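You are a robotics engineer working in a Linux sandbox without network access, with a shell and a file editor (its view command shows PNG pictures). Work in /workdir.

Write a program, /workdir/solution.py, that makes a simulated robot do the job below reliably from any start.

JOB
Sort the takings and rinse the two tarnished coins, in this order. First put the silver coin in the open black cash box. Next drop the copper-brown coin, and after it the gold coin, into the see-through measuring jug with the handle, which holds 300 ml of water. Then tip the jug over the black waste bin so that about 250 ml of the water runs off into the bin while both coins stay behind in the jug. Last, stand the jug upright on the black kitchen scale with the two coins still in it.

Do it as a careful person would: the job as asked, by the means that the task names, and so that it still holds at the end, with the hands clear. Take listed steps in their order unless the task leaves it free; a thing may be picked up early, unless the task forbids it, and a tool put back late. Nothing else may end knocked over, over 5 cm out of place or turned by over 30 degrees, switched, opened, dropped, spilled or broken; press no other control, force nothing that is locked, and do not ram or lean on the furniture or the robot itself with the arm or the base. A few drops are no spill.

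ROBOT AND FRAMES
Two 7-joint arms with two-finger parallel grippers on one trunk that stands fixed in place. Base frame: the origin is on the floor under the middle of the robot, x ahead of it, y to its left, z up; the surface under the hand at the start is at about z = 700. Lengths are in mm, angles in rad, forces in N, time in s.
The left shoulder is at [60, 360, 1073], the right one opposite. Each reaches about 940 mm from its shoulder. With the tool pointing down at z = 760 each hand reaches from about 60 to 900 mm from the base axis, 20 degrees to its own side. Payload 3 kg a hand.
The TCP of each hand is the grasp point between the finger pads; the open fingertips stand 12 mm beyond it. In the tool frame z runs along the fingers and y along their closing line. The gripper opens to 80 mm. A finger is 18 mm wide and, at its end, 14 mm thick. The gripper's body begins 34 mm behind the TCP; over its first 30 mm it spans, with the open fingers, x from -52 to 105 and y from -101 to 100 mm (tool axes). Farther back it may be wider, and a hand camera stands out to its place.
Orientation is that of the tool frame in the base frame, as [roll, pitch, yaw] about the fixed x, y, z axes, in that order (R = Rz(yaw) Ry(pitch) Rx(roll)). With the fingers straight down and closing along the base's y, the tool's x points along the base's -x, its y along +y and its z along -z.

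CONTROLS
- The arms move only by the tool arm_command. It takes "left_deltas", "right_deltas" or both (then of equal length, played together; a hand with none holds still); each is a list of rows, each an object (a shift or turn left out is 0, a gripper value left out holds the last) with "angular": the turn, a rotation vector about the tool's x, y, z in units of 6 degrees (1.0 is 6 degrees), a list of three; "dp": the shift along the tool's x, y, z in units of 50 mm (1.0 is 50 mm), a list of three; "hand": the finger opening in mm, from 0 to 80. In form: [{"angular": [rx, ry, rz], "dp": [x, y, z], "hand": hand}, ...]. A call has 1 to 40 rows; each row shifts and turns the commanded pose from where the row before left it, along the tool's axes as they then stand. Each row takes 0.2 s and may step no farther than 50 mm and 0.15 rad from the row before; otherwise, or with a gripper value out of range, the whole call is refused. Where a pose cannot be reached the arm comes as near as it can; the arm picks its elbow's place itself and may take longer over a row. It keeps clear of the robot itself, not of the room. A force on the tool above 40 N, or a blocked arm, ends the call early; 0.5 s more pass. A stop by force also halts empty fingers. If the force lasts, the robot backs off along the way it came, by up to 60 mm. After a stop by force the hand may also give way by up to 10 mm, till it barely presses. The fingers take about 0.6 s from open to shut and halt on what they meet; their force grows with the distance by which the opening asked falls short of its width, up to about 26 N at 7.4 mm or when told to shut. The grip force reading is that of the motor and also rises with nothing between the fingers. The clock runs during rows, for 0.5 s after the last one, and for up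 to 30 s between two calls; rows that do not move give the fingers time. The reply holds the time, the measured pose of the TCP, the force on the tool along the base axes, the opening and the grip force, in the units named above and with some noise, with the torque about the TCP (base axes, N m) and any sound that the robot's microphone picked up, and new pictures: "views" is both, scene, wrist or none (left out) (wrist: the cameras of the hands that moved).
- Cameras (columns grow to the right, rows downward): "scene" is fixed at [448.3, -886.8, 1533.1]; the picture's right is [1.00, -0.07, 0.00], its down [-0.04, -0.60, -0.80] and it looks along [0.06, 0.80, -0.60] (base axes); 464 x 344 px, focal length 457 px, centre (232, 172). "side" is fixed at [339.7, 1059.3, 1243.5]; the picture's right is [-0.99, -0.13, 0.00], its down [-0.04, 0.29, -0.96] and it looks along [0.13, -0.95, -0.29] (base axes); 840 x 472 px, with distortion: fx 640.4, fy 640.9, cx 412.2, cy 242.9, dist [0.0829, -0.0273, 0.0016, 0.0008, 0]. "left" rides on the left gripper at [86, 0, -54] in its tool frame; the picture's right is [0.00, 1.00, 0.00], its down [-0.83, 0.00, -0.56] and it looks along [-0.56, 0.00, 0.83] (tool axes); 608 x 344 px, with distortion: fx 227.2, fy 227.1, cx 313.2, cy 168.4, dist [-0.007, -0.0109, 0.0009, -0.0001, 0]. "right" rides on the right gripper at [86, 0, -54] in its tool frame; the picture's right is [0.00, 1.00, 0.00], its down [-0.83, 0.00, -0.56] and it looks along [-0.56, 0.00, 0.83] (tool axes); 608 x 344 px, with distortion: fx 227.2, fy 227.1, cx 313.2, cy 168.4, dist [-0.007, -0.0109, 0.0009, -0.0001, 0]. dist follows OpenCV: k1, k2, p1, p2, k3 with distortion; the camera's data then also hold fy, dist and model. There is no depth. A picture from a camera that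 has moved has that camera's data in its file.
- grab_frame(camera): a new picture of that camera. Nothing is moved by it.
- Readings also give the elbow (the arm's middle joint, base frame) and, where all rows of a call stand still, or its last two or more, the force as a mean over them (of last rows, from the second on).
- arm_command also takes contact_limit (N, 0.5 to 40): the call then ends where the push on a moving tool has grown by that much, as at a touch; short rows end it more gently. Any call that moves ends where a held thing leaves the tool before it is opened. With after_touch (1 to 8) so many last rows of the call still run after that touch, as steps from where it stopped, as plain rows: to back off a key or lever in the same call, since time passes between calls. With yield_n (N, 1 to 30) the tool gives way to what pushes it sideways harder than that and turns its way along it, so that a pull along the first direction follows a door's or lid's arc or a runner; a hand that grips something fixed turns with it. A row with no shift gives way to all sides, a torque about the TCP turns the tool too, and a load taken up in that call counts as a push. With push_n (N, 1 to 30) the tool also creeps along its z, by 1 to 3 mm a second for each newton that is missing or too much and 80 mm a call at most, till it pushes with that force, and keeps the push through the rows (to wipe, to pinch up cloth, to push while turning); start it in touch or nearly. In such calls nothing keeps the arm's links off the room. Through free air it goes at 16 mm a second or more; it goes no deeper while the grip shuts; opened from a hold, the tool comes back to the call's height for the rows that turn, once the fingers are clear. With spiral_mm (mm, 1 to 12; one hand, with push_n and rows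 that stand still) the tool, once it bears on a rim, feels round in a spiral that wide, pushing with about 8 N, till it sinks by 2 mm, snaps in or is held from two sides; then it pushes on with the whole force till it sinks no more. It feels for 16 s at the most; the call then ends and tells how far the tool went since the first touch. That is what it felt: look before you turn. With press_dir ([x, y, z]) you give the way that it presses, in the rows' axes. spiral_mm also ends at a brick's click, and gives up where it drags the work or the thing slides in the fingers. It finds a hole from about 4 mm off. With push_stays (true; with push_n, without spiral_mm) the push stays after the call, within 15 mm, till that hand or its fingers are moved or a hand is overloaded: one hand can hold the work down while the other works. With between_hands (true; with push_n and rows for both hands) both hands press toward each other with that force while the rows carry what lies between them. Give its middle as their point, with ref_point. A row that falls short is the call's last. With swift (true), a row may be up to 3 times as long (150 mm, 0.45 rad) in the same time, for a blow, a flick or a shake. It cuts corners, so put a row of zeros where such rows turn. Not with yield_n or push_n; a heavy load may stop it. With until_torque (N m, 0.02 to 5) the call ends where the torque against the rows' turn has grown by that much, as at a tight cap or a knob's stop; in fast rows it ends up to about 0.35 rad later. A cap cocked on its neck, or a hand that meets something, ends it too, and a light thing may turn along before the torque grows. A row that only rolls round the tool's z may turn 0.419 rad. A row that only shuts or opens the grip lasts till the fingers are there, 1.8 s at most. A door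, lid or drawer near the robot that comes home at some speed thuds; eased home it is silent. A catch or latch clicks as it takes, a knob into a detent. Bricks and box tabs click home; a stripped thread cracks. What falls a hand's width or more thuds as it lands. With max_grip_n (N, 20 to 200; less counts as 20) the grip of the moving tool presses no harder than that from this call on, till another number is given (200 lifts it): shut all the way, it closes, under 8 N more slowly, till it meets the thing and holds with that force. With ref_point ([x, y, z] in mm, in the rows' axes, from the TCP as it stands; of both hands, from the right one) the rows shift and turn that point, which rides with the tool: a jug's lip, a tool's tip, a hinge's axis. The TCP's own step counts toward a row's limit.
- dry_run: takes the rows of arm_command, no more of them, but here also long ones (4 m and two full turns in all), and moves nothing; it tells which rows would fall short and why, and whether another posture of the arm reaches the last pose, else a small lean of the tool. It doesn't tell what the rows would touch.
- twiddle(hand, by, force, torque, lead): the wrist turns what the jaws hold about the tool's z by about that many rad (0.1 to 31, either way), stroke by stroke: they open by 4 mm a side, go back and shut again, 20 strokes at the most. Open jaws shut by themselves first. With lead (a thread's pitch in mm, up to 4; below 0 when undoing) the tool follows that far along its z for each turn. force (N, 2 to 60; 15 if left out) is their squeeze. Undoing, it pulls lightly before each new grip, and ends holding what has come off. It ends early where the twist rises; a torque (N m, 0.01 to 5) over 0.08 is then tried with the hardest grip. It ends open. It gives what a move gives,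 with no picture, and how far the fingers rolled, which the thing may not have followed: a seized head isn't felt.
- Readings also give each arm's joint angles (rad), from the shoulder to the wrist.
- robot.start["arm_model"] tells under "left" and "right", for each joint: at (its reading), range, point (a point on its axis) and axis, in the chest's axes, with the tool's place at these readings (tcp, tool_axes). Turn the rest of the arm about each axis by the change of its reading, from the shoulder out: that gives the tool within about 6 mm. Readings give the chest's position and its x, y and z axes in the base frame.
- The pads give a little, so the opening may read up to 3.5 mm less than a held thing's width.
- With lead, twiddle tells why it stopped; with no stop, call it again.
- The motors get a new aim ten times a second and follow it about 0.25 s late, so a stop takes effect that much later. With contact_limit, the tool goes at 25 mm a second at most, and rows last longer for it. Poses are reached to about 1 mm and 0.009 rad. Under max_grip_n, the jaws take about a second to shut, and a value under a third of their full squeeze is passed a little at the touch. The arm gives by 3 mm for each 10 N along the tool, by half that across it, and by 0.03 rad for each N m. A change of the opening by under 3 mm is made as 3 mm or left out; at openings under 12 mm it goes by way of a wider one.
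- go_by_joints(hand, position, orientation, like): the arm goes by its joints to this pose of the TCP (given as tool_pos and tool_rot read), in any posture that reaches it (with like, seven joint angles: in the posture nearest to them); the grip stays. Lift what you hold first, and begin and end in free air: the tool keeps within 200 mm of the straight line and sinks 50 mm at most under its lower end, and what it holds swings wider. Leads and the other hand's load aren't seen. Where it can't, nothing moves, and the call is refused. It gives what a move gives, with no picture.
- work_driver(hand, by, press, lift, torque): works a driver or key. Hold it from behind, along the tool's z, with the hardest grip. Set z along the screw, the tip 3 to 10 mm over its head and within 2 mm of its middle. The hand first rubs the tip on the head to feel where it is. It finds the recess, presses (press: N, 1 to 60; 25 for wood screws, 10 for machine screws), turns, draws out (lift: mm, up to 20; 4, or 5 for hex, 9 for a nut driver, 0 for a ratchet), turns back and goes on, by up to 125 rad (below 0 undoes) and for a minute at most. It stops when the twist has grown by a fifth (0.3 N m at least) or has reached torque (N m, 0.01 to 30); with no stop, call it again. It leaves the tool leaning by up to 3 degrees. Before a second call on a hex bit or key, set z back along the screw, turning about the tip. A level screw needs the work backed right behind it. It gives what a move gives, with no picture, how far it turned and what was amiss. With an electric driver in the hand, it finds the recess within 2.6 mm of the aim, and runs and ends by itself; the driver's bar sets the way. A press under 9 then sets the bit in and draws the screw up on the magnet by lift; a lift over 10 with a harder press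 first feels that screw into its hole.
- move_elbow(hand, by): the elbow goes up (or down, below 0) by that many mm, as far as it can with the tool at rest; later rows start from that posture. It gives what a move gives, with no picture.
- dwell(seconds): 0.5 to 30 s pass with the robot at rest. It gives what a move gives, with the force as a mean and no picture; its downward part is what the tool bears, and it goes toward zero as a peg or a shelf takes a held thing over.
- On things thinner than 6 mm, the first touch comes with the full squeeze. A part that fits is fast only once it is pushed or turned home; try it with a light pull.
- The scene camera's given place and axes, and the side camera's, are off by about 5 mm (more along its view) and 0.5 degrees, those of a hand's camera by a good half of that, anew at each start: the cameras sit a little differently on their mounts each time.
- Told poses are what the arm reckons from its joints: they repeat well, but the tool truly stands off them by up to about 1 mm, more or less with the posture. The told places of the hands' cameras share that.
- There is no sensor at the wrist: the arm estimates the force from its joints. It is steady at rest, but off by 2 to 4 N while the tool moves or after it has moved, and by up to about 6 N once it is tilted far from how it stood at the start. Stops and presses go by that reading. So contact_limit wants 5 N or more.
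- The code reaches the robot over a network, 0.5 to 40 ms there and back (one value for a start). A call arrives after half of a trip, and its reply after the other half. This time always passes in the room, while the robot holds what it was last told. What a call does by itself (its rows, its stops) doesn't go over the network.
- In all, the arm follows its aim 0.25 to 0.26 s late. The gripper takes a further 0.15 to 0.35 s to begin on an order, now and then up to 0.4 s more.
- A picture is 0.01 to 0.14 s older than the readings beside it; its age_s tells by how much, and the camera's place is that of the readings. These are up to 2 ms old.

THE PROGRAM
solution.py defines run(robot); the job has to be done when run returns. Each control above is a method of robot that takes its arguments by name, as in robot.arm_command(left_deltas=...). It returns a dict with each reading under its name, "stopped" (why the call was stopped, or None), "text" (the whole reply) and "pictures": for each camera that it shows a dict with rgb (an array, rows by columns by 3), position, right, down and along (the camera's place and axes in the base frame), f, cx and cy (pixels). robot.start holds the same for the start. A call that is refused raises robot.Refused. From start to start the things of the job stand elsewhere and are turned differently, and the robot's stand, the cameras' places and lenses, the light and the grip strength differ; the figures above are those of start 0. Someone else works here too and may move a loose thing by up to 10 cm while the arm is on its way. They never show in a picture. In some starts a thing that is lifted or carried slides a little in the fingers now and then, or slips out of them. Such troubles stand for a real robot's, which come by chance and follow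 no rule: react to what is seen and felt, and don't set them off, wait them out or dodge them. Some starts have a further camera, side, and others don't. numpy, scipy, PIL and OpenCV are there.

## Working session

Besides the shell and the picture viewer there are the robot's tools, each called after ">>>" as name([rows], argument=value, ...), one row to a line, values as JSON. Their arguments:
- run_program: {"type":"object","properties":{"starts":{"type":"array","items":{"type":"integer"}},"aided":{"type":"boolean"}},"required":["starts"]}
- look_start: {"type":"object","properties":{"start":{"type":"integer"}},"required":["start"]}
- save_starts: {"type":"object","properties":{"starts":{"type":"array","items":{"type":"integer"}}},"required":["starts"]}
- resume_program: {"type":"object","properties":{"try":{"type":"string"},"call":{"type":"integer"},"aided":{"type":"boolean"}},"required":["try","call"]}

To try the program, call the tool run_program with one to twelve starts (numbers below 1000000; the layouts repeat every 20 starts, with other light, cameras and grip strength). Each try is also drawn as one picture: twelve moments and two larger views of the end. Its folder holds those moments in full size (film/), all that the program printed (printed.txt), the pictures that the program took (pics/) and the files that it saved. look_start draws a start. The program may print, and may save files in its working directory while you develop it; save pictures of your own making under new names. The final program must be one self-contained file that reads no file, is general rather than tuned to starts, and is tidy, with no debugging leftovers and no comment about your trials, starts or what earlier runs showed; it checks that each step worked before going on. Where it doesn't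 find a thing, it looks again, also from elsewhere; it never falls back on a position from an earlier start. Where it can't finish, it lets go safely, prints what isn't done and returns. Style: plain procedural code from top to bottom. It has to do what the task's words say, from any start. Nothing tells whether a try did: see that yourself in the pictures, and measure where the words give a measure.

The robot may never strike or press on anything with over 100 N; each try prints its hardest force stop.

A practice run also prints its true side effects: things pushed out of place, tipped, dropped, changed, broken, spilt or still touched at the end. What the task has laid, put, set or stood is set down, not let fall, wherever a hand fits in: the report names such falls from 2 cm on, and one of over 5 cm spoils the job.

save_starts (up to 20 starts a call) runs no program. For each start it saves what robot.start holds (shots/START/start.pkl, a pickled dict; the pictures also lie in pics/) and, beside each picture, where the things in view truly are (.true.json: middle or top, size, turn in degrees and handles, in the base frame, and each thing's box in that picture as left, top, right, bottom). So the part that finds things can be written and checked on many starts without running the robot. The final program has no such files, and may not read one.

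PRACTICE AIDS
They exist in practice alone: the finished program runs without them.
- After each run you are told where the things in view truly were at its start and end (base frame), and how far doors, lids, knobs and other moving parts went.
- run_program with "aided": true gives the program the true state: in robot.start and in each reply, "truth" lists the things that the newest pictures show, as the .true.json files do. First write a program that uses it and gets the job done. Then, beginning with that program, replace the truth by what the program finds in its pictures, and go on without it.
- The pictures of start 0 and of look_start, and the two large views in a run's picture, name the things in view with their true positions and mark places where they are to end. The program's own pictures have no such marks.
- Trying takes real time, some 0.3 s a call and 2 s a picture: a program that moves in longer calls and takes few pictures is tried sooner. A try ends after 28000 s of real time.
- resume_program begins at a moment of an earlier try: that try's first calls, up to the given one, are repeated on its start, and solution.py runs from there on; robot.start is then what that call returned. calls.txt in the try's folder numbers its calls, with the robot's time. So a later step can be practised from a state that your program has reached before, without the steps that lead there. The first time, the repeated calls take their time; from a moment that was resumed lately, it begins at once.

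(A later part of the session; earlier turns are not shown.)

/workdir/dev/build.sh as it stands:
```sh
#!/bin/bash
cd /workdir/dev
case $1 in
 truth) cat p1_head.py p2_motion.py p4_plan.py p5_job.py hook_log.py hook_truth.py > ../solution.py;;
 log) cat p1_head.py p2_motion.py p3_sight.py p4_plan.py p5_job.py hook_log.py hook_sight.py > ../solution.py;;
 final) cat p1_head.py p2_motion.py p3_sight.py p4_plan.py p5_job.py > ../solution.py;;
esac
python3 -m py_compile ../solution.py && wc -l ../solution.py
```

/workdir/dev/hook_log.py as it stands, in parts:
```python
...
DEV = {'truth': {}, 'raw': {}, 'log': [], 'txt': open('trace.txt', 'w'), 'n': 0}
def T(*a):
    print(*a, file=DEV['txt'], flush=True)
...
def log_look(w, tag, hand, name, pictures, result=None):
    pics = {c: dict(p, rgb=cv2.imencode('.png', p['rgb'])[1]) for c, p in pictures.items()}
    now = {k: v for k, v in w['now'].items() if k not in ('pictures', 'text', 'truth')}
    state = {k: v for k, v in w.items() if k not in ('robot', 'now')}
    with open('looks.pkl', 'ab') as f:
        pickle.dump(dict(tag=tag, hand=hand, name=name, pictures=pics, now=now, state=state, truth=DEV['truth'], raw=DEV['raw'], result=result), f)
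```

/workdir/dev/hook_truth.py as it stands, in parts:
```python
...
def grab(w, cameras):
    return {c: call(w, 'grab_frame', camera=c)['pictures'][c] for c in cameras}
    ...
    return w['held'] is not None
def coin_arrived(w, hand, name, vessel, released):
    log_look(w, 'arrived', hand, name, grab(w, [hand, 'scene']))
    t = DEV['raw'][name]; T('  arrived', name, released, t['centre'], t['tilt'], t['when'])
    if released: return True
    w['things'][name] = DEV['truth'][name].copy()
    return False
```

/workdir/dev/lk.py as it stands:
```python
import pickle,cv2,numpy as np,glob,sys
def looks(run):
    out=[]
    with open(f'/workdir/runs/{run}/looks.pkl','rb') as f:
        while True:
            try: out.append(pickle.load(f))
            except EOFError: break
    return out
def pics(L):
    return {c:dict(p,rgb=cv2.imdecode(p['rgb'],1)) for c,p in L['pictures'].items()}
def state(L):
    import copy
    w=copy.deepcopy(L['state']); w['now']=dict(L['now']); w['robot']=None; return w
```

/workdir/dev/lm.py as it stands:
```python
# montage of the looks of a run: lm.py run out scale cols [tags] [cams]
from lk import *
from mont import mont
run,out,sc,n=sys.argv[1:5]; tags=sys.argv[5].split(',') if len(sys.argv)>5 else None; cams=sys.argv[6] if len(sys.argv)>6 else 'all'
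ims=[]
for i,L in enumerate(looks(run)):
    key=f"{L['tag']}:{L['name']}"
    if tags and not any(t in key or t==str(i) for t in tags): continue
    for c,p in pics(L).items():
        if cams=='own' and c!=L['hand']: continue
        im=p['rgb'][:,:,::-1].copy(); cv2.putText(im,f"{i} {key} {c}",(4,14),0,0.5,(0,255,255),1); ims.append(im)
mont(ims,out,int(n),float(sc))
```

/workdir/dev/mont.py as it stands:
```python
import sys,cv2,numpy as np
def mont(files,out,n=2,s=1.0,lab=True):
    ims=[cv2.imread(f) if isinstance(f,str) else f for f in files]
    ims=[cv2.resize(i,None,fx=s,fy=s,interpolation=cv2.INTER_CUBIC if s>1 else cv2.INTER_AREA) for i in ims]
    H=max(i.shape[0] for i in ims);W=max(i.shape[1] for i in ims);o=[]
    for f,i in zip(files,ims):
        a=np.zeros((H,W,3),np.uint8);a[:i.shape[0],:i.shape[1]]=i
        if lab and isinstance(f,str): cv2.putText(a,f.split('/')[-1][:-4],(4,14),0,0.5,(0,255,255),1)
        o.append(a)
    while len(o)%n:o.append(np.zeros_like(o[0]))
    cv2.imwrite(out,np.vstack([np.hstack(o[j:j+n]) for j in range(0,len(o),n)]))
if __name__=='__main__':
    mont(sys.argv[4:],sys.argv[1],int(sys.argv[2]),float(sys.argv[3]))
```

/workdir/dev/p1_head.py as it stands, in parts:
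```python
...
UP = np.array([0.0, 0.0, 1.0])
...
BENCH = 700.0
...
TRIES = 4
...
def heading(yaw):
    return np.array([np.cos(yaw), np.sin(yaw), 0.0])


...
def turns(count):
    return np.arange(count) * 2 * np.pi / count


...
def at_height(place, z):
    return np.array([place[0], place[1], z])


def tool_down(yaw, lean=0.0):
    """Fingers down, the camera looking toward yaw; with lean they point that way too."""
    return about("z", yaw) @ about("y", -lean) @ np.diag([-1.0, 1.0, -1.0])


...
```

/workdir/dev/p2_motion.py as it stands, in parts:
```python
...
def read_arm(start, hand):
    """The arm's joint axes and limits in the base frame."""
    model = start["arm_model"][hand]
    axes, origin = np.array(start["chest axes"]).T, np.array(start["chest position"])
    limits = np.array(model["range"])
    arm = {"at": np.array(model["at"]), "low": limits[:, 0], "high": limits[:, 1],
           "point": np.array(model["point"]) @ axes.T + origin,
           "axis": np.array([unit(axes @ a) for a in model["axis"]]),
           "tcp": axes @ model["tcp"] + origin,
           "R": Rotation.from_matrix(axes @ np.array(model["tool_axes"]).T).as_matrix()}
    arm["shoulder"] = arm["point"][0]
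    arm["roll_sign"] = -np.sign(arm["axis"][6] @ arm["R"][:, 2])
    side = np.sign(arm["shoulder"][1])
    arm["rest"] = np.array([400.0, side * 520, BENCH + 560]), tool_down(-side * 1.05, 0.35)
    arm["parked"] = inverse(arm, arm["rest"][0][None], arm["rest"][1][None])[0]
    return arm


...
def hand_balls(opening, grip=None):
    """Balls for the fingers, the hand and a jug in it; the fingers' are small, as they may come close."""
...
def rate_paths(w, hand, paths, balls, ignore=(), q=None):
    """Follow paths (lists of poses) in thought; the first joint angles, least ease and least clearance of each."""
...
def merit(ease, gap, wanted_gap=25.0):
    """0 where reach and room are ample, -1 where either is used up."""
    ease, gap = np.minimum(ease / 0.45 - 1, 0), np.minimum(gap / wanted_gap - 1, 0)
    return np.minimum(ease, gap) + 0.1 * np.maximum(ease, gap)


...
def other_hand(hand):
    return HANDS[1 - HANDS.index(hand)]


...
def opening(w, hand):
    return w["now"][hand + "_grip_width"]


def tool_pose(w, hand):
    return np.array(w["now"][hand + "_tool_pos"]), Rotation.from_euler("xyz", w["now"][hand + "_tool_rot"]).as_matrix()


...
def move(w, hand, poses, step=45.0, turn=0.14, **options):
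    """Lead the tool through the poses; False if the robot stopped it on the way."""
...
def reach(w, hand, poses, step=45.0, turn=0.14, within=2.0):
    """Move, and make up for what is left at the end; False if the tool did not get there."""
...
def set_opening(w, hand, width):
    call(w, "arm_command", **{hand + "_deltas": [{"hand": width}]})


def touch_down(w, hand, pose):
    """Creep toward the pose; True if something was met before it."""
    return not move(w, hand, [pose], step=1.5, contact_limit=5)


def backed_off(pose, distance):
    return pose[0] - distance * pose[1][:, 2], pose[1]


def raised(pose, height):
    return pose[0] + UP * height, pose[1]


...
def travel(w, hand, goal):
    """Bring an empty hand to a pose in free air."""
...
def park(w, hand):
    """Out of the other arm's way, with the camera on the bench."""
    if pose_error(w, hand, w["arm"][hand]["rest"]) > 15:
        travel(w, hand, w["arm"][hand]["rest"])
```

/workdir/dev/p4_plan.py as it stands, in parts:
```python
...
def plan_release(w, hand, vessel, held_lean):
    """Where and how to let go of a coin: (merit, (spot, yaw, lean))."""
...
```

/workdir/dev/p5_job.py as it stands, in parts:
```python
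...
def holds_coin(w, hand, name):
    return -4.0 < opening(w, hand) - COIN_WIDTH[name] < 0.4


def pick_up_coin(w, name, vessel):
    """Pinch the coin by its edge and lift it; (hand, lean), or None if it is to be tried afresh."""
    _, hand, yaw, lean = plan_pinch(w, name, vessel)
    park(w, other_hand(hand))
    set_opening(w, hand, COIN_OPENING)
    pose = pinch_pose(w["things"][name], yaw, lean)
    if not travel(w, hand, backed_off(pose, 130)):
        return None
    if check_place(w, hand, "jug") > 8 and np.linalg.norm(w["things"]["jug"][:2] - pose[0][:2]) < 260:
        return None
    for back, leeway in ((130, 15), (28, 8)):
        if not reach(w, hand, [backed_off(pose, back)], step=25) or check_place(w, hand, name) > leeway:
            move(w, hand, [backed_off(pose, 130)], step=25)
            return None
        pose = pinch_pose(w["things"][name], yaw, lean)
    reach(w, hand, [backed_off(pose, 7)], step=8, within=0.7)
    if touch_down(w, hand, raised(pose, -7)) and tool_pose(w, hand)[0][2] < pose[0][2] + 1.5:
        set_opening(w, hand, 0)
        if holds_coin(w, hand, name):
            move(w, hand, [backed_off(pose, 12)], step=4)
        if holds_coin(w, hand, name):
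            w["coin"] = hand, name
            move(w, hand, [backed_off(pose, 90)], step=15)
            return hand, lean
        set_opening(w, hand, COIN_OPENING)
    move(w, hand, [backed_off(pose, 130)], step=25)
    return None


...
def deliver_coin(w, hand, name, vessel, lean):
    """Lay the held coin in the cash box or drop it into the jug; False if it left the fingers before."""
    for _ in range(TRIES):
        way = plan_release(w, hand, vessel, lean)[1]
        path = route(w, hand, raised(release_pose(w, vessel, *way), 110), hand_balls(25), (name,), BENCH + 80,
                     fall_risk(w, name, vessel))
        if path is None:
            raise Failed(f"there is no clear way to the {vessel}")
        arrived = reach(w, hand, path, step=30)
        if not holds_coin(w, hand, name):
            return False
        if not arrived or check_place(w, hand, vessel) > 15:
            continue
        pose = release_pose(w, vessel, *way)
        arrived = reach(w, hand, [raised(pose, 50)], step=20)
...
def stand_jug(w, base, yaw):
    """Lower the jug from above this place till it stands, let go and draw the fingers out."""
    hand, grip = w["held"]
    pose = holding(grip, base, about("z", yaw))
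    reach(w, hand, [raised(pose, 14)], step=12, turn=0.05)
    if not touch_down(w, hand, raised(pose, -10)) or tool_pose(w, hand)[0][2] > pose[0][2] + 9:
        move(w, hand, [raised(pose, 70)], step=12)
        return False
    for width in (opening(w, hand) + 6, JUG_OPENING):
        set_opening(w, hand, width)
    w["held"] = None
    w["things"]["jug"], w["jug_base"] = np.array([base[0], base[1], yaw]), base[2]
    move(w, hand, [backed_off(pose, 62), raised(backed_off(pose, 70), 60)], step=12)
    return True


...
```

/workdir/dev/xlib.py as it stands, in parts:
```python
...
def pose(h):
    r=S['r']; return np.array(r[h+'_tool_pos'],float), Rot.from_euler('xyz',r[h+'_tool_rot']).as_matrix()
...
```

```bash
cd /workdir; grep -n -i 'sound\|left the tool\|TRUTH' runs/009_start13/trace.txt | cut -c1-60,230-420; echo; grep -n 'grip:\|take_jug' runs/009_start3/trace.txt | cut -c1-170; for s in 1 4 10; do echo $s; grep 'grip:' runs/009_start$s/trace.txt; done; cd dev; python3 lm.py 009_start3 ../v/m.png 0.7 4 grip,scale own
```

```text
19:28 35.1 move<pick_up_coin<move_coin<run right 7 [454.9, -the commanded pose is now the measured one 
36:48 62.0 move<reach<deliver_coin<move_coin right 21 [605.7 the commanded pose is now the measured one 

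75:103 113.8 set_opening<take_jug<get_jug<pour_off left 1 [584.5, 104.6, 943.1] [3.14, -0.002, 3.142] F [1.3, -0.3, -0.4] w 76.0 q [0.28, 0.26, 0.17, 2.07, -0.06, 0.81, 0
76:104 116.0 move<reach<travel<take_jug left 7 [638.4, 161.1, 943.5] [-3.134, 0.0, 2.37] F [0.6, 1.2, 0.1] w 76.0 q [0.11, 0.35, 0.23, 1.96, -0.09, 0.85, -0.38]  
77:105 116.7 move<reach<take_jug<get_jug left 1 [638.4, 160.5, 943.9] [3.136, -0.002, 2.372] F [1.4, 1.0, 1.8] w 76.0 q [0.12, 0.34, 0.22, 1.96, -0.11, 0.85, -0.36]  
79:109 118.1 move<reach<take_jug<get_jug left 4 [638.5, 161.3, 876.5] [3.141, 0.003, 2.38] F [0.0, -1.4, -0.8] w 76.0 q [0.13, 0.46, 0.21, 1.99, -0.14, 0.71, -0.34]  
81:113 118.9 move<reach<take_jug<get_jug left 1 [638.2, 161.0, 872.1] [-3.142, 0.004, 2.37] F [1.1, -1.3, -0.7] w 76.0 q [0.13, 0.46, 0.21, 1.99, -0.14, 0.7, -0.35]  
82:114 122.0 move<take_jug<get_jug<pour_off left 13 [638.2, 161.1, 814.8] [3.137, -0.005, 2.37] F [-0.3, -0.1, -2.0] w 76.0 q [0.16, 0.58, 0.18, 1.97, -0.18, 0.61, -0.32]
83:115 123.6 set_opening<take_jug<get_jug<pour_off left 1 [638.1, 160.7, 815.1] [3.136, -0.007, 2.375] F [0.2, 0.7, 1.8] w 48.5 q [0.16, 0.58, 0.18, 1.97, -0.18, 0.61, -0
86:116 125.3 move<take_jug<get_jug<pour_off left 5 [638.8, 161.1, 824.7] [-3.134, -0.002, 2.375] F [1.3, 0.5, -4.0] w 48.0 q [0.14, 0.56, 0.19, 1.97, -0.16, 0.62, -0.33] 
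87:117 127.4 move<take_jug<get_jug<pour_off left 7 [637.6, 160.9, 885.0] [3.136, 0.002, 2.373] F [1.5, 0.0, -4.5] w 48.0 q [0.13, 0.44, 0.21, 1.99, -0.14, 0.72, -0.34]  
88:  grip: expected centre [593. 115. 843.] yaw 46 tilt 0.3 true [596.0, 117.0, 839.0] 46.0 2
93:  grip: expected centre [ 722.  499. 1070.] yaw 75 tilt 0.2 true [723.0, 502.0, 1065.0] 74.0 2
99:  grip: expected centre [ 838.  531. 1096.] yaw 75 tilt 45.7 true [840.0, 535.0, 1095.0] 75.0 48
105:  grip: expected centre [ 845.  524. 1089.] yaw 75 tilt 62.4 true [850.0, 535.0, 1087.0] 68.0 66
109:  grip: expected centre [ 843.  515. 1083.] yaw 75 tilt 71.9 true [847.0, 526.0, 1083.0] 65.0 75
112:  grip: expected centre [ 841.  510. 1077.] yaw 75 tilt 78.1 true [845.0, 521.0, 1078.0] 57.0 81
126:  grip: expected centre [843.  46. 860.] yaw 140 tilt 0.2 true [840.0, 49.0, 847.0] 134.0 4
137:  grip: expected centre [843.  46. 860.] yaw 140 tilt 0.4 true [840.0, 49.0, 847.0] 134.0 4
146:  grip: expected centre [843.  46. 861.] yaw 140 tilt 0.1 true [840.0, 49.0, 847.0] 127.0 4
159:  grip: expected centre [843.  47. 861.] yaw 140 tilt 0.4 true [826.0, 66.0, 850.0] 125.0 5
1
  grip: expected centre [521.  -9. 843.] yaw 48 tilt 0.4 true [522.0, -6.0, 839.0] 47.0 2
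  grip: expected centre [ 764.  409. 1073.] yaw 75 tilt 0.2 true [764.0, 412.0, 1069.0] 75.0 2
  grip: expected centre [ 827.  429. 1096.] yaw 75 tilt 45.7 true [827.0, 433.0, 1095.0] 74.0 48
  grip: expected centre [ 830.  423. 1090.] yaw 75 tilt 62.4 true [831.0, 427.0, 1090.0] 74.0 64
  grip: expected centre [ 827.  413. 1082.] yaw 75 tilt 71.6 true [828.0, 417.0, 1083.0] 73.0 74
  grip: expected centre [ 826.  407. 1077.] yaw 77 tilt 77.8 true [827.0, 410.0, 1079.0] 74.0 80
  grip: expected centre [801. -57. 861.] yaw 140 tilt 0.1 true [798.0, -54.0, 857.0] 139.0 2
4
  grip: expected centre [560. 107. 842.] yaw 134 tilt 0.1 true [559.0, 110.0, 840.0] 134.0 1
  grip: expected centre [ 746.  321. 1072.] yaw -60 tilt 0.5 true [747.0, 320.0, 1070.0] -60.0 2
  grip: expected centre [ 867.  308. 1095.] yaw -60 tilt 46.3 true [869.0, 306.0, 1096.0] -60.0 48
  grip: expected centre [ 874.  316. 1090.] yaw -60 tilt 62.3 true [876.0, 314.0, 1091.0] -60.0 64
  grip: expected centre [ 867.  324. 1082.] yaw -59 tilt 71.9 true [869.0, 322.0, 1084.0] -58.0 74
  grip: expected centre [ 865.  328. 1077.] yaw -60 tilt 77.8 true [867.0, 327.0, 1080.0] -59.0 79
  grip: expected centre [843.  48. 859.] yaw 140 tilt 0.4 true [842.0, 51.0, 857.0] 141.0 2
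10
  grip: expected centre [520. -65. 843.] yaw -90 tilt 0.3 true [520.0, -69.0, 838.0] -90.0 2
  grip: expected centre [ 484.  445. 1070.] yaw 105 tilt 0.5 true [483.0, 448.0, 1065.0] 105.0 3
  grip: expected centre [ 479.  467. 1096.] yaw 105 tilt 45.9 true [477.0, 473.0, 1095.0] 105.0 49
  grip: expected centre [ 480.  461. 1089.] yaw 105 tilt 62.2 true [478.0, 466.0, 1090.0] 105.0 65
  grip: expected centre [ 483.  450. 1083.] yaw 105 tilt 72.0 true [482.0, 456.0, 1084.0] 105.0 75
  grip: expected centre [ 485.  445. 1077.] yaw 106 tilt 78.1 true [483.0, 451.0, 1079.0] 107.0 81
  grip: expected centre [784.  94. 861.] yaw 70 tilt 0.2 true [785.0, 97.0, 856.0] 70.0 3
```

View /workdir/runs/009_start13/film.png

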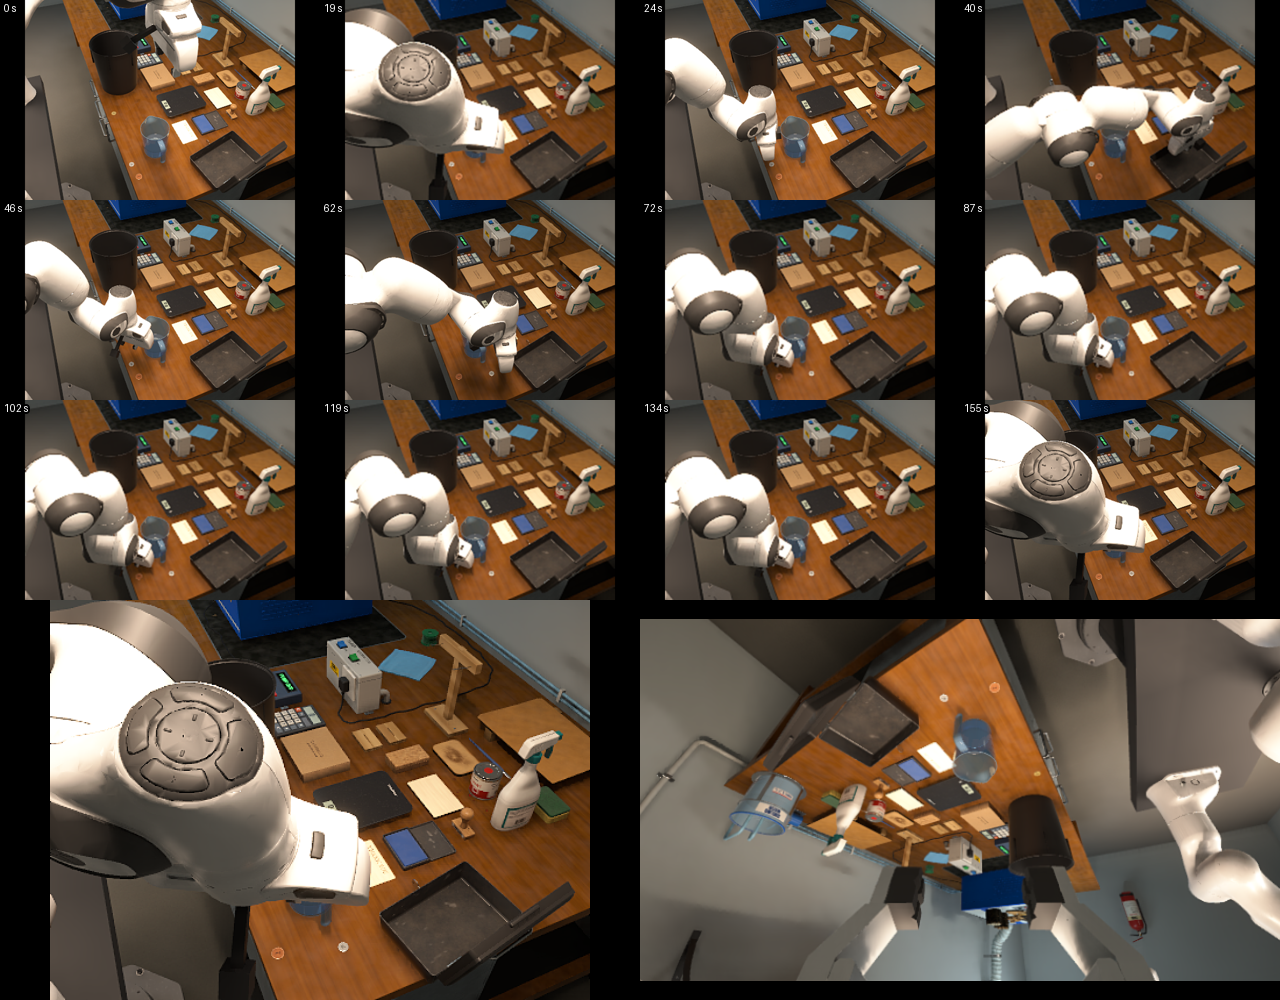

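View /workdir/v/m.png

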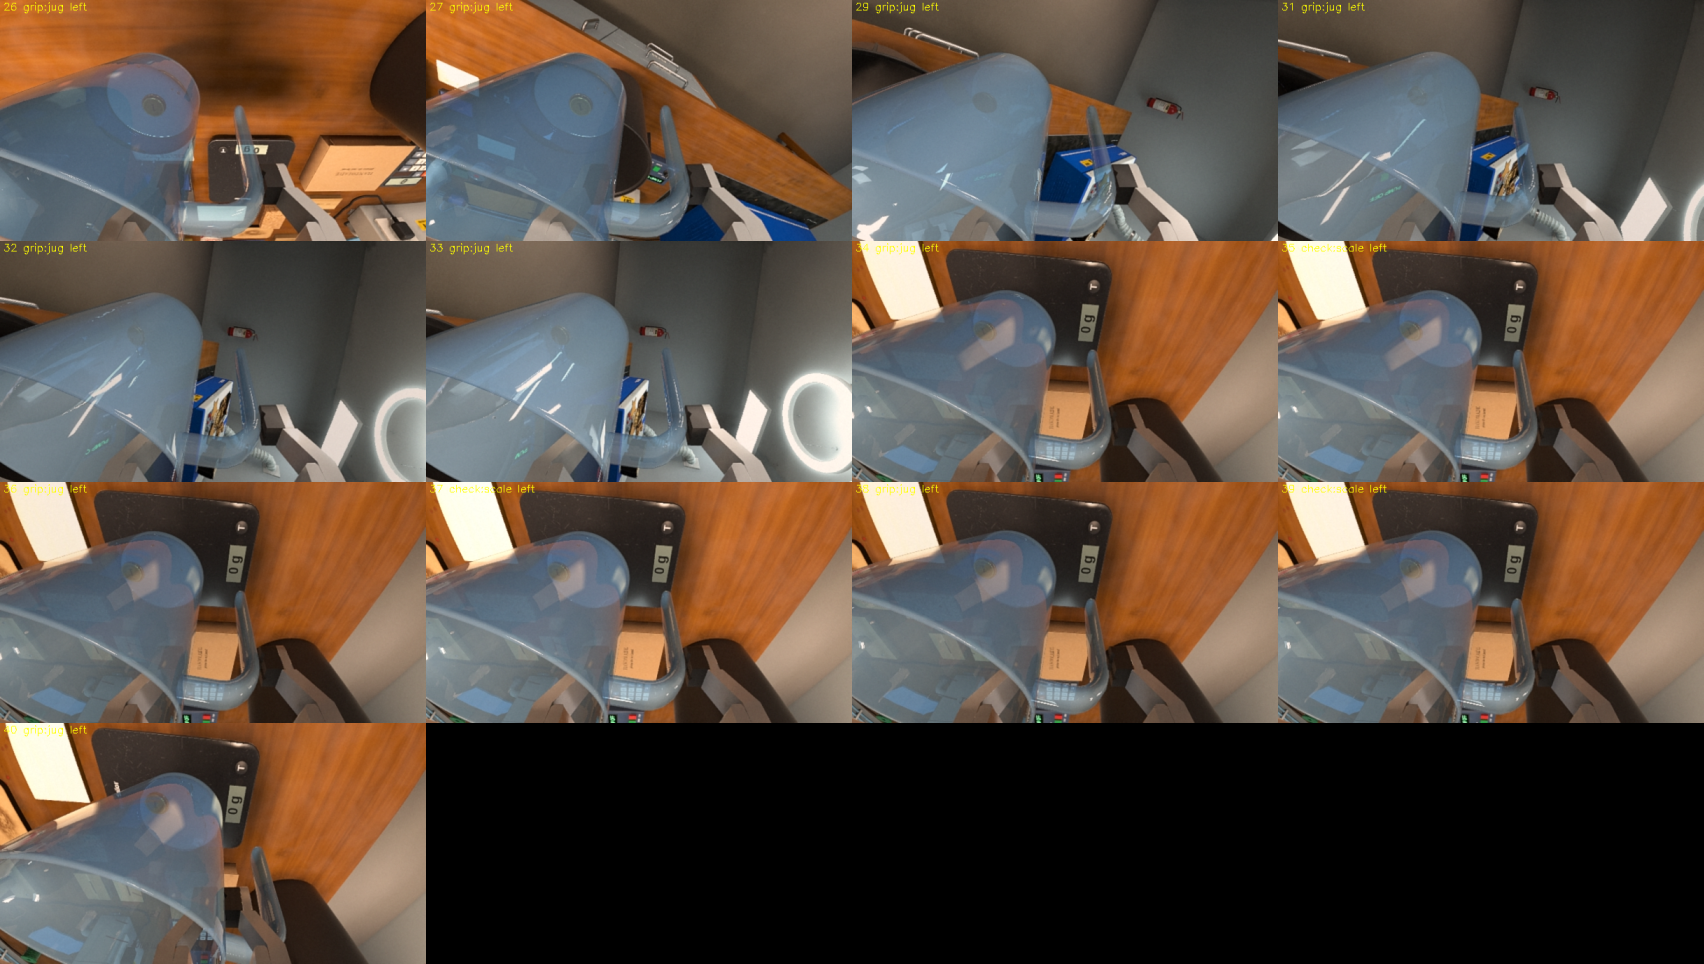

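```bash
cd /workdir/dev; python3 - <<'E'
s=open('p2_motion.py').read()
s=s.replace("tool_down(-side * 1.05, 0.35)","tool_down(-side * 1.05, 0.5)")
s+='''def go_and_look(w, hand, target, away_from=None):
    """Bring the hand's camera over a point, from another side than `away_from`; the yaw taken, or None."""
    options = [(yaw, height) for yaw in turns(12) for height in (230, 330)]
    poses = [(target + UP * height - 0.35 * height * heading(yaw), tool_down(yaw)) for yaw, height in options]
    _, ease, gap = rate_paths(w, hand, [[pose] for pose in poses], hand_balls(opening(w, hand)))
    values = merit(ease, gap, 45.0) - [height / 1500 for _, height in options]
    if away_from is not None:
        values -= [0.4 * max(0, np.cos(yaw - away_from)) for yaw, _ in options]
    best = np.argmax(values)
    if values[best] < -1.2:
        return None
    park(w, other_hand(hand))
    return options[best][0] if travel(w, hand, poses[best]) else None


'''
open('p2_motion.py','w').write(s)
s=open('p5_job.py').read()
s=s.replace('''    reach(w, hand, [raised(pose, 14)], step=12, turn=0.05)
    if not touch_down(w, hand, raised(pose, -10)) or tool_pose(w, hand)[0][2] > pose[0][2] + 9:''','''    reach(w, hand, [raised(pose, 26)], step=12, turn=0.05)
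    if not touch_down(w, hand, raised(pose, -10)) or tool_pose(w, hand)[0][2] > pose[0][2] + 22:''')
s=s.replace('''            w["coin"] = hand, name
            move(w, hand, [backed_off(pose, 90)], step=15)
''','''            w["coin"] = hand, name
            move(w, hand, [backed_off(pose, 70)], step=15)
''')
s=s.replace('''    for _ in range(TRIES):
        way = plan_release(w, hand, vessel, lean)[1]
''','''    for _ in range(TRIES):
        if not holds_coin(w, hand, name):
            return False
        way = plan_release(w, hand, vessel, lean)[1]
''')
open('p5_job.py','w').write(s)
s=open('hook_truth.py').read()
s=s[:s.index('def coin_arrived')]+'''def coin_arrived(w, hand, name, vessel, released):
    log_look(w, 'arrived', hand, name, grab(w, [hand, 'scene']))
    if not released:
        p = at_height(tool_pose(w, hand)[0], BENCH); yaw = None
        set_opening(w, hand, 80)
        for _ in range(2):
            yaw = go_and_look(w, hand, p, yaw)
            log_look(w, 'lost', hand, name, grab(w, [hand]))
    t = DEV['raw'][name]; T('  arrived', name, released, t['centre'], t['tilt'], t['when'])
    if released or (t['centre'][2] > 703 and np.linalg.norm(DEV['truth'][name][:2] - w['things'][vessel][:2]) < 90): return True
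    w['things'][name] = DEV['truth'][name].copy()
    return False
'''
open('hook_truth.py','w').write(s)
E
./build.sh truth
cat > sumr.py <<'E'
import sys,re,glob
for d in sorted(glob.glob(f'/workdir/runs/{sys.argv[1]}_*'),key=lambda d:int(d.split('start')[1])):
    print('==',d.split('/')[-1], [l.strip()[:90] for l in open(d+'/printed.txt') if not l.startswith('Done')][-3:])
    held=False
    for l in open(d+'/trace.txt'):
        l=l.strip()
        if 'left the tool' in l or ('stopped' in l and 'touch_down' not in l) or 'sound' in l.lower(): print('   ',l[:120],'|',l[l.rfind('] ')+1:][:110])
        elif l.startswith('check') and float(l.split()[2])>5: print('   ',l)
        elif l.startswith('arrived') and 'False' in l: print('   ',l)
        elif l.startswith('grip: exp'):
            v=[float(x) for x in re.findall(r'-?\d+\.?\d*',l)]
            if sum((a-b)**2 for a,b in zip(v[:3],v[5:8]))**.5>8: print('   ',l)
E
```

```text
870 ../solution.py
```

>>> run_program(starts=[22,25,26,27,29,31,32,36], aided=true)

```text
start 22: the program ran to its end; ended at 254 s after 196 calls; force stops 1, the hardest at 40 N; side effects: pressed on wallx+ with the arm or base; picture: runs/010_start22/film.png
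truly, at the start (base frame, mm): coin middle [449.0, 88.0, 701.0], turned -135.0 degrees; cash box middle [595.0, -269.0, 726.0], turned 144.0 degrees; coin middle [420.0, 54.0, 701.0], turned 37.0 degrees; measuring jug middle [561.0, 37.0, 772.0], turned -35.0 degrees; coin middle [656.0, 313.0, 701.0], turned -118.0 degrees; waste bin middle [891.0, 382.0, 835.0], turned -135.0 degrees; kitchen scale pan top [890.0, 1.0, 718.0], turned -135.0 degrees; cash box lid middle [518.0, -373.0, 834.0], turned to 105.0 degrees (shut 0.0, open 105.0)
truly, at the end (base frame, mm): coin middle [595.0, -269.0, 705.0], turned 80.0 degrees; cash box middle [595.0, -269.0, 727.0], turned 144.0 degrees; coin middle [906.0, 24.0, 723.0], turned -158.0 degrees; measuring jug middle [871.0, -7.0, 790.0], turned -159.0 degrees; coin middle [918.0, 3.0, 723.0], turned 20.0 degrees; waste bin middle [891.0, 382.0, 835.0], turned -135.0 degrees; kitchen scale pan top [890.0, 1.0, 718.0], turned -135.0 degrees; cash box lid middle [518.0, -373.0, 834.0], turned to 105.0 degrees (shut 0.0, open 105.0)
truly, parts that move: cash box lid turns from 0 (shut) to 105 (open) degrees: 105 at the start, 105 to 105 on the way, 105 at the end; cash box key turns from 0 (shut) to 90 (open) degrees: 0 at the start, 0 to 0 on the way, 0 at the end; kitchen scale tare button slides from 0 (shut) to 2 (open) mm: -0 at the start, -0 to -0 on the way, -0 at the end; cupboard door turns from 0 (shut) to 110 (open) degrees: 0 at the start, 0 to 0 on the way, 0 at the end; mailer lid turns from 0 (shut) to 125 (open) degrees: -0 at the start, -0 to -0 on the way, -0 at the end; equals key slides from 0 (shut) to 2 (open) mm: -0 at the start, -0 to -0 on the way, -0 at the end; plus key slides from 0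 (shut) to 2 (open) mm: -0 at the start, -0 to -0 on the way, -0 at the end; minus key slides from 0 (shut) to 2 (open) mm: -0 at the start, -0 to -0 on the way, -0 at the end
Done: finding the things
Done: the silver coin into the cash box
Done: the copper coin into the jug
Done: the gold coin into the jug
Done: pouring the water off
Done: the jug onto the scale

start 25: the program ran to its end; ended at 194 s after 157 calls; force stops 0; side effects: none; picture: runs/010_start25/film.png
truly, at the start (base frame, mm): coin middle [394.0, 26.0, 701.0], turned 121.0 degrees; cash box middle [520.0, -336.0, 726.0], turned 149.0 degrees; coin middle [338.0, -25.0, 701.0], turned -80.0 degrees; measuring jug middle [538.0, 17.0, 772.0], turned -51.0 degrees; coin middle [605.0, 244.0, 701.0], turned -135.0 degrees; waste bin middle [820.0, 311.0, 835.0], turned -135.0 degrees; kitchen scale pan top [819.0, -69.0, 718.0], turned -135.0 degrees
truly, at the end (base frame, mm): coin middle [531.0, -320.0, 705.0], turned 30.0 degrees; cash box middle [520.0, -336.0, 727.0], turned 149.0 degrees; coin middle [839.0, -83.0, 723.0], turned -7.0 degrees; measuring jug middle [800.0, -54.0, 790.0], turned 140.0 degrees; coin middle [840.0, -84.0, 725.0], turned -54.0 degrees; waste bin middle [820.0, 311.0, 835.0], turned -135.0 degrees; kitchen scale pan top [819.0, -69.0, 718.0], turned -135.0 degrees; cash box lid middle [452.0, -447.0, 834.0], turned to 105.0 degrees (shut 0.0, open 105.0)
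truly, parts that move: cash box lid turns from 0 (shut) to 105 (open) degrees: 105 at the start, 105 to 105 on the way, 105 at the end; cash box key turns from 0 (shut) to 90 (open) degrees: 0 at the start, 0 to 0 on the way, 0 at the end; kitchen scale tare button slides from 0 (shut) to 2 (open) mm: -0 at the start, -0 to -0 on the way, -0 at the end; cupboard door turns from 0 (shut) to 110 (open) degrees: 0 at the start, 0 to 0 on the way, 0 at the end; mailer lid turns from 0 (shut) to 125 (open) degrees: -0 at the start, -0 to -0 on the way, -0 at the end; equals key slides from 0 (shut) to 2 (open) mm: -0 at the start, -0 to -0 on the way, -0 at the end; plus key slides from 0 (shut) to 2 (open) mm: -0 at the start, -0 to -0 on the way, -0 at the end; minus key slides from 0 (shut) to 2 (open) mm: -0 at the start, -0 to -0 on the way, -0 at the end
Done: finding the things
Done: the silver coin into the cash box
Done: the copper coin into the jug
Done: the gold coin into the jug
Done: pouring the water off
Done: the jug onto the scale

start 26: the program ran to its end; ended at 216 s after 169 calls; force stops 0; side effects: coin was dropped, not set down; picture: runs/010_start26/film.png
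truly, at the start (base frame, mm): coin middle [447.0, -190.0, 701.0], turned 32.0 degrees; cash box middle [803.0, -319.0, 726.0], turned 9.0 degrees; coin middle [455.0, -300.0, 701.0], turned -90.0 degrees; measuring jug middle [553.0, -127.0, 772.0], turned -66.0 degrees; coin middle [455.0, 100.0, 701.0], turned -90.0 degrees; waste bin middle [560.0, 300.0, 835.0], turned -90.0 degrees; kitchen scale pan top [828.0, 30.0, 718.0], turned -90.0 degrees
truly, at the end (base frame, mm): coin middle [753.0, -329.0, 705.0], turned 61.0 degrees; cash box middle [803.0, -319.0, 727.0], turned 9.0 degrees; coin middle [844.0, 12.0, 723.0], turned 119.0 degrees; measuring jug middle [820.0, 49.0, 790.0], turned 123.0 degrees; coin middle [845.0, 11.0, 725.0], turned -152.0 degrees; waste bin middle [560.0, 300.0, 835.0], turned -90.0 degrees; kitchen scale pan top [828.0, 30.0, 718.0], turned -90.0 degrees
truly, parts that move: cash box lid turns from 0 (shut) to 105 (open) degrees: 105 at the start, 105 to 105 on the way, 105 at the end; cupboard door turns from 0 (shut) to 110 (open) degrees: 0 at the start, 0 to 0 on the way, 0 at the end; cash box key turns from 0 (shut) to 90 (open) degrees: 0 at the start, 0 to 0 on the way, 0 at the end; glass cleaner trigger turns from 0 (shut) to 20 (open) degrees: -0 at the start, -0 to -0 on the way, -0 at the end; kitchen scale tare button slides from 0 (shut) to 2 (open) mm: -0 at the start, -0 to -0 on the way, -0 at the end; mailer lid turns from 0 (shut) to 125 (open) degrees: -0 at the start, -0 to -0 on the way, -0 at the end; equals key slides from 0 (shut) to 2 (open) mm: -0 at the start, -0 to -0 on the way, -0 at the end; plus key slides from 0 (shut) to 2 (open) mm: -0 at the start, -0 to -0 on the way, -0 at the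 end
Done: finding the things
Done: the silver coin into the cash box
Done: the copper coin into the jug
Done: the gold coin into the jug
Done: pouring the water off
Done: the jug onto the scale

start 27: the program ran to its end; ended at 191 s after 157 calls; force stops 0; side effects: none; picture: runs/010_start27/film.png
truly, at the start (base frame, mm): coin middle [378.0, 18.0, 701.0], turned -135.0 degrees; cash box middle [566.0, -332.0, 726.0], turned 135.0 degrees; coin middle [324.0, -52.0, 701.0], turned -156.0 degrees; measuring jug middle [528.0, -8.0, 772.0], turned -9.0 degrees; coin middle [605.0, 244.0, 701.0], turned -135.0 degrees; waste bin middle [820.0, 311.0, 835.0], turned -135.0 degrees; kitchen scale pan top [819.0, -69.0, 718.0], turned -135.0 degrees
truly, at the end (base frame, mm): coin middle [592.0, -305.0, 705.0], turned -60.0 degrees; cash box middle [566.0, -332.0, 727.0], turned 135.0 degrees; coin middle [835.0, -85.0, 723.0], turned -39.0 degrees; measuring jug middle [798.0, -53.0, 790.0], turned 141.0 degrees; coin middle [837.0, -85.0, 725.0], turned 19.0 degrees; waste bin middle [820.0, 311.0, 835.0], turned -135.0 degrees; kitchen scale pan top [819.0, -69.0, 718.0], turned -135.0 degrees; cash box lid middle [474.0, -424.0, 834.0], turned to 105.0 degrees (shut 0.0, open 105.0)
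truly, parts that move: cash box lid turns from 0 (shut) to 105 (open) degrees: 105 at the start, 105 to 105 on the way, 105 at the end; cash box key turns from 0 (shut) to 90 (open) degrees: 0 at the start, 0 to 0 on the way, 0 at the end; kitchen scale tare button slides from 0 (shut) to 2 (open) mm: -0 at the start, -0 to -0 on the way, -0 at the end; cupboard door turns from 0 (shut) to 110 (open) degrees: 0 at the start, 0 to 0 on the way, 0 at the end; mailer lid turns from 0 (shut) to 125 (open) degrees: -0 at the start, -0 to -0 on the way, -0 at the end; equals key slides from 0 (shut) to 2 (open) mm: -0 at the start, -0 to -0 on the way, -0 at the end; three key slides from 0 (shut) to 2 (open) mm: -0 at the start, -0 to -0 on the way, -0 at the end; point key slides from 0 (shut) to 2 (open) mm: -0 at the start, -0 to -0 on the way, -0 at the end
Done: finding the things
Done: the silver coin into the cash box
Done: the copper coin into the jug
Done: the gold coin into the jug
Done: pouring the water off
Done: the jug onto the scale

start 29: the program ran to its end; ended at 191 s after 154 calls; force stops 1, the hardest at 40 N; side effects: none; picture: runs/010_start29/film.png
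truly, at the start (base frame, mm): coin middle [378.0, 18.0, 701.0], turned -135.0 degrees; cash box middle [566.0, -318.0, 726.0], turned -53.0 degrees; coin middle [305.0, -76.0, 701.0], turned -163.0 degrees; measuring jug middle [494.0, -24.0, 772.0], turned 15.0 degrees; coin middle [594.0, 239.0, 701.0], turned 152.0 degrees; waste bin middle [820.0, 311.0, 835.0], turned -135.0 degrees; kitchen scale pan top [819.0, -69.0, 718.0], turned -135.0 degrees; cash box lid middle [670.0, -240.0, 834.0], turned to 105.0 degrees (shut 0.0, open 105.0)
truly, at the end (base frame, mm): coin middle [571.0, -359.0, 705.0], turned -9.0 degrees; cash box middle [566.0, -319.0, 727.0], turned -53.0 degrees; coin middle [836.0, -88.0, 723.0], turned -40.0 degrees; measuring jug middle [800.0, -55.0, 790.0], turned 140.0 degrees; coin middle [836.0, -89.0, 725.0], turned -175.0 degrees; waste bin middle [820.0, 311.0, 835.0], turned -135.0 degrees; kitchen scale pan top [819.0, -69.0, 718.0], turned -135.0 degrees
truly, parts that move: cash box lid turns from 0 (shut) to 105 (open) degrees: 105 at the start, 105 to 105 on the way, 105 at the end; kitchen scale tare button slides from 0 (shut) to 2 (open) mm: -0 at the start, -0 to -0 on the way, -0 at the end; cash box key turns from 0 (shut) to 90 (open) degrees: 0 at the start, 0 to 0 on the way, 0 at the end; cupboard door turns from 0 (shut) to 110 (open) degrees: 0 at the start, 0 to 0 on the way, 0 at the end; glass cleaner trigger turns from 0 (shut) to 20 (open) degrees: -0 at the start, -0 to -0 on the way, -0 at the end; mailer lid turns from 0 (shut) to 125 (open) degrees: -0 at the start, -0 to -0 on the way, -0 at the end; equals key slides from 0 (shut) to 2 (open) mm: -0 at the start, -0 to -0 on the way, -0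 at the end; top drawer slides from 0 (shut) to 380 (open) mm: 0 at the start, 0 to 0 on the way, 0 at the end
Done: finding the things
Done: the silver coin into the cash box
Done: the copper coin into the jug
Done: the gold coin into the jug
Done: pouring the water off
Done: the jug onto the scale

start 31: the program ran to its end; ended at 104 s after 88 calls; force stops 2, the hardest at 41 N; side effects: none; picture: runs/010_start31/film.png
truly, at the start (base frame, mm): coin middle [453.0, 79.0, 701.0], turned 109.0 degrees; cash box middle [547.0, -349.0, 726.0], turned 131.0 degrees; coin middle [369.0, 1.0, 701.0], turned 126.0 degrees; measuring jug middle [534.0, 11.0, 772.0], turned -135.0 degrees; coin middle [605.0, 244.0, 701.0], turned -135.0 degrees; waste bin middle [820.0, 311.0, 835.0], turned -135.0 degrees; kitchen scale pan top [819.0, -69.0, 718.0], turned -135.0 degrees; cash box lid middle [449.0, -434.0, 834.0], turned to 105.0 degrees (shut 0.0, open 105.0)
truly, at the end (base frame, mm): coin middle [411.0, -14.0, 701.0], turned 118.0 degrees; cash box middle [545.0, -350.0, 727.0], turned 131.0 degrees; coin middle [369.0, 1.0, 701.0], turned 126.0 degrees; measuring jug middle [534.0, 11.0, 772.0], turned -135.0 degrees; coin middle [605.0, 244.0, 701.0], turned -135.0 degrees; waste bin middle [820.0, 311.0, 835.0], turned -135.0 degrees; kitchen scale pan top [819.0, -69.0, 718.0], turned -135.0 degrees; cash box lid middle [446.0, -435.0, 834.0], turned to 105.0 degrees (shut 0.0, open 105.0)
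truly, parts that move: cash box lid turns from 0 (shut) to 105 (open) degrees: 105 at the start, 105 to 105 on the way, 105 at the end; cash box key turns from 0 (shut) to 90 (open) degrees: 0 at the start, 0 to 0 on the way, 0 at the end; kitchen scale tare button slides from 0 (shut) to 2 (open) mm: -0 at the start, -0 to -0 on the way, -0 at the end; cupboard door turns from 0 (shut) to 110 (open) degrees: 0 at the start, 0 to 0 on the way, 0 at the end; glass cleaner trigger turns from 0 (shut) to 20 (open) degrees: -0 at the start, -0 to -0 on the way, -0 at the end
Done: finding the things
Stopped, as the silver coin could not be brought to the box. Not done: the silver coin into the cash box; the copper coin into the jug; the gold coin into the jug; pouring the water off; the jug onto the scale

start 32: the program ran to its end; ended at 189 s after 156 calls; force stops 0; side effects: none; picture: runs/010_start32/film.png
truly, at the start (base frame, mm): coin middle [448.0, 152.0, 701.0], turned -177.0 degrees; cash box middle [549.0, -204.0, 726.0], turned -131.0 degrees; coin middle [416.0, 125.0, 701.0], turned 51.0 degrees; measuring jug middle [561.0, 107.0, 772.0], turned -51.0 degrees; coin middle [640.0, 350.0, 701.0], turned -135.0 degrees; waste bin middle [856.0, 417.0, 835.0], turned -135.0 degrees; kitchen scale pan top [854.0, 37.0, 718.0], turned -135.0 degrees
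truly, at the end (base frame, mm): coin middle [595.0, -152.0, 705.0], turned 153.0 degrees; cash box middle [549.0, -204.0, 727.0], turned -131.0 degrees; coin middle [878.0, 20.0, 723.0], turned -131.0 degrees; measuring jug middle [840.0, 48.0, 790.0], turned 139.0 degrees; coin middle [878.0, 18.0, 725.0], turned -36.0 degrees; waste bin middle [856.0, 417.0, 835.0], turned -135.0 degrees; kitchen scale pan top [854.0, 37.0, 718.0], turned -135.0 degrees
truly, parts that move: cash box lid turns from 0 (shut) to 105 (open) degrees: 105 at the start, 105 to 105 on the way, 105 at the end; glass cleaner trigger turns from 0 (shut) to 20 (open) degrees: -0 at the start, -0 to -0 on the way, -0 at the end; cash box key turns from 0 (shut) to 90 (open) degrees: 0 at the start, 0 to 0 on the way, 0 at the end; kitchen scale tare button slides from 0 (shut) to 2 (open) mm: -0 at the start, -0 to -0 on the way, -0 at the end; cupboard door turns from 0 (shut) to 110 (open) degrees: 0 at the start, 0 to 0 on the way, 0 at the end; mailer lid turns from 0 (shut) to 125 (open) degrees: -0 at the start, -0 to -0 on the way, -0 at the end; point key slides from 0 (shut) to 2 (open) mm: -0 at the start, -0 to -0 on the way, -0 at the end; top drawer slides from 0 (shut) to 380 (open) mm: 0 at the start, 0 to 0 on the way, 0 at the end
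Done: finding the things
Done: the silver coin into the cash box
Done: the copper coin into the jug
Done: the gold coin into the jug
Done: pouring the water off
Done: the jug onto the scale

start 36: the program ran to its end; ended at 243 s after 188 calls; force stops 0; side effects: coin was dropped, not set down; picture: runs/010_start36/film.png
truly, at the start (base frame, mm): coin middle [466.0, 49.0, 701.0], turned -151.0 degrees; cash box middle [624.0, -302.0, 726.0], turned -36.0 degrees; coin middle [392.0, -39.0, 701.0], turned -135.0 degrees; measuring jug middle [612.0, 8.0, 772.0], turned -44.0 degrees; coin middle [675.0, 244.0, 701.0], turned -135.0 degrees; waste bin middle [891.0, 311.0, 835.0], turned -135.0 degrees; kitchen scale pan top [890.0, -69.0, 718.0], turned -135.0 degrees
truly, at the end (base frame, mm): coin middle [613.0, -281.0, 705.0], turned -94.0 degrees; cash box middle [624.0, -302.0, 727.0], turned -36.0 degrees; coin middle [923.0, -55.0, 723.0], turned 132.0 degrees; measuring jug middle [878.0, -73.0, 790.0], turned -161.0 degrees; coin middle [923.0, -55.0, 725.0], turned 149.0 degrees; waste bin middle [891.0, 311.0, 835.0], turned -135.0 degrees; kitchen scale pan top [890.0, -69.0, 718.0], turned -135.0 degrees
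truly, parts that move: cash box lid turns from 0 (shut) to 105 (open) degrees: 105 at the start, 105 to 105 on the way, 105 at the end; kitchen scale tare button slides from 0 (shut) to 2 (open) mm: -0 at the start, -0 to -0 on the way, -0 at the end; cupboard door turns from 0 (shut) to 110 (open) degrees: 0 at the start, 0 to 0 on the way, 0 at the end; cash box key turns from 0 (shut) to 90 (open) degrees: 0 at the start, 0 to 0 on the way, 0 at the end; mailer lid turns from 0 (shut) to 125 (open) degrees: -0 at the start, -0 to -0 on the way, -0 at the end; equals key slides from 0 (shut) to 2 (open) mm: -0 at the start, -0 to -0 on the way, -0 at the end; plus key slides from 0 (shut) to 2 (open) mm: -0 at the start, -0 to -0 on the way, -0 at the end; minus key slides from 0 (shut) to 2 (open) mm: -0 at the start, -0 to -0 on the way, -0 at the end
Done: finding the things
Done: the silver coin into the cash box
Done: the copper coin into the jug
Done: the gold coin into the jug
Done: pouring the water off
Done: the jug onto the scale
```

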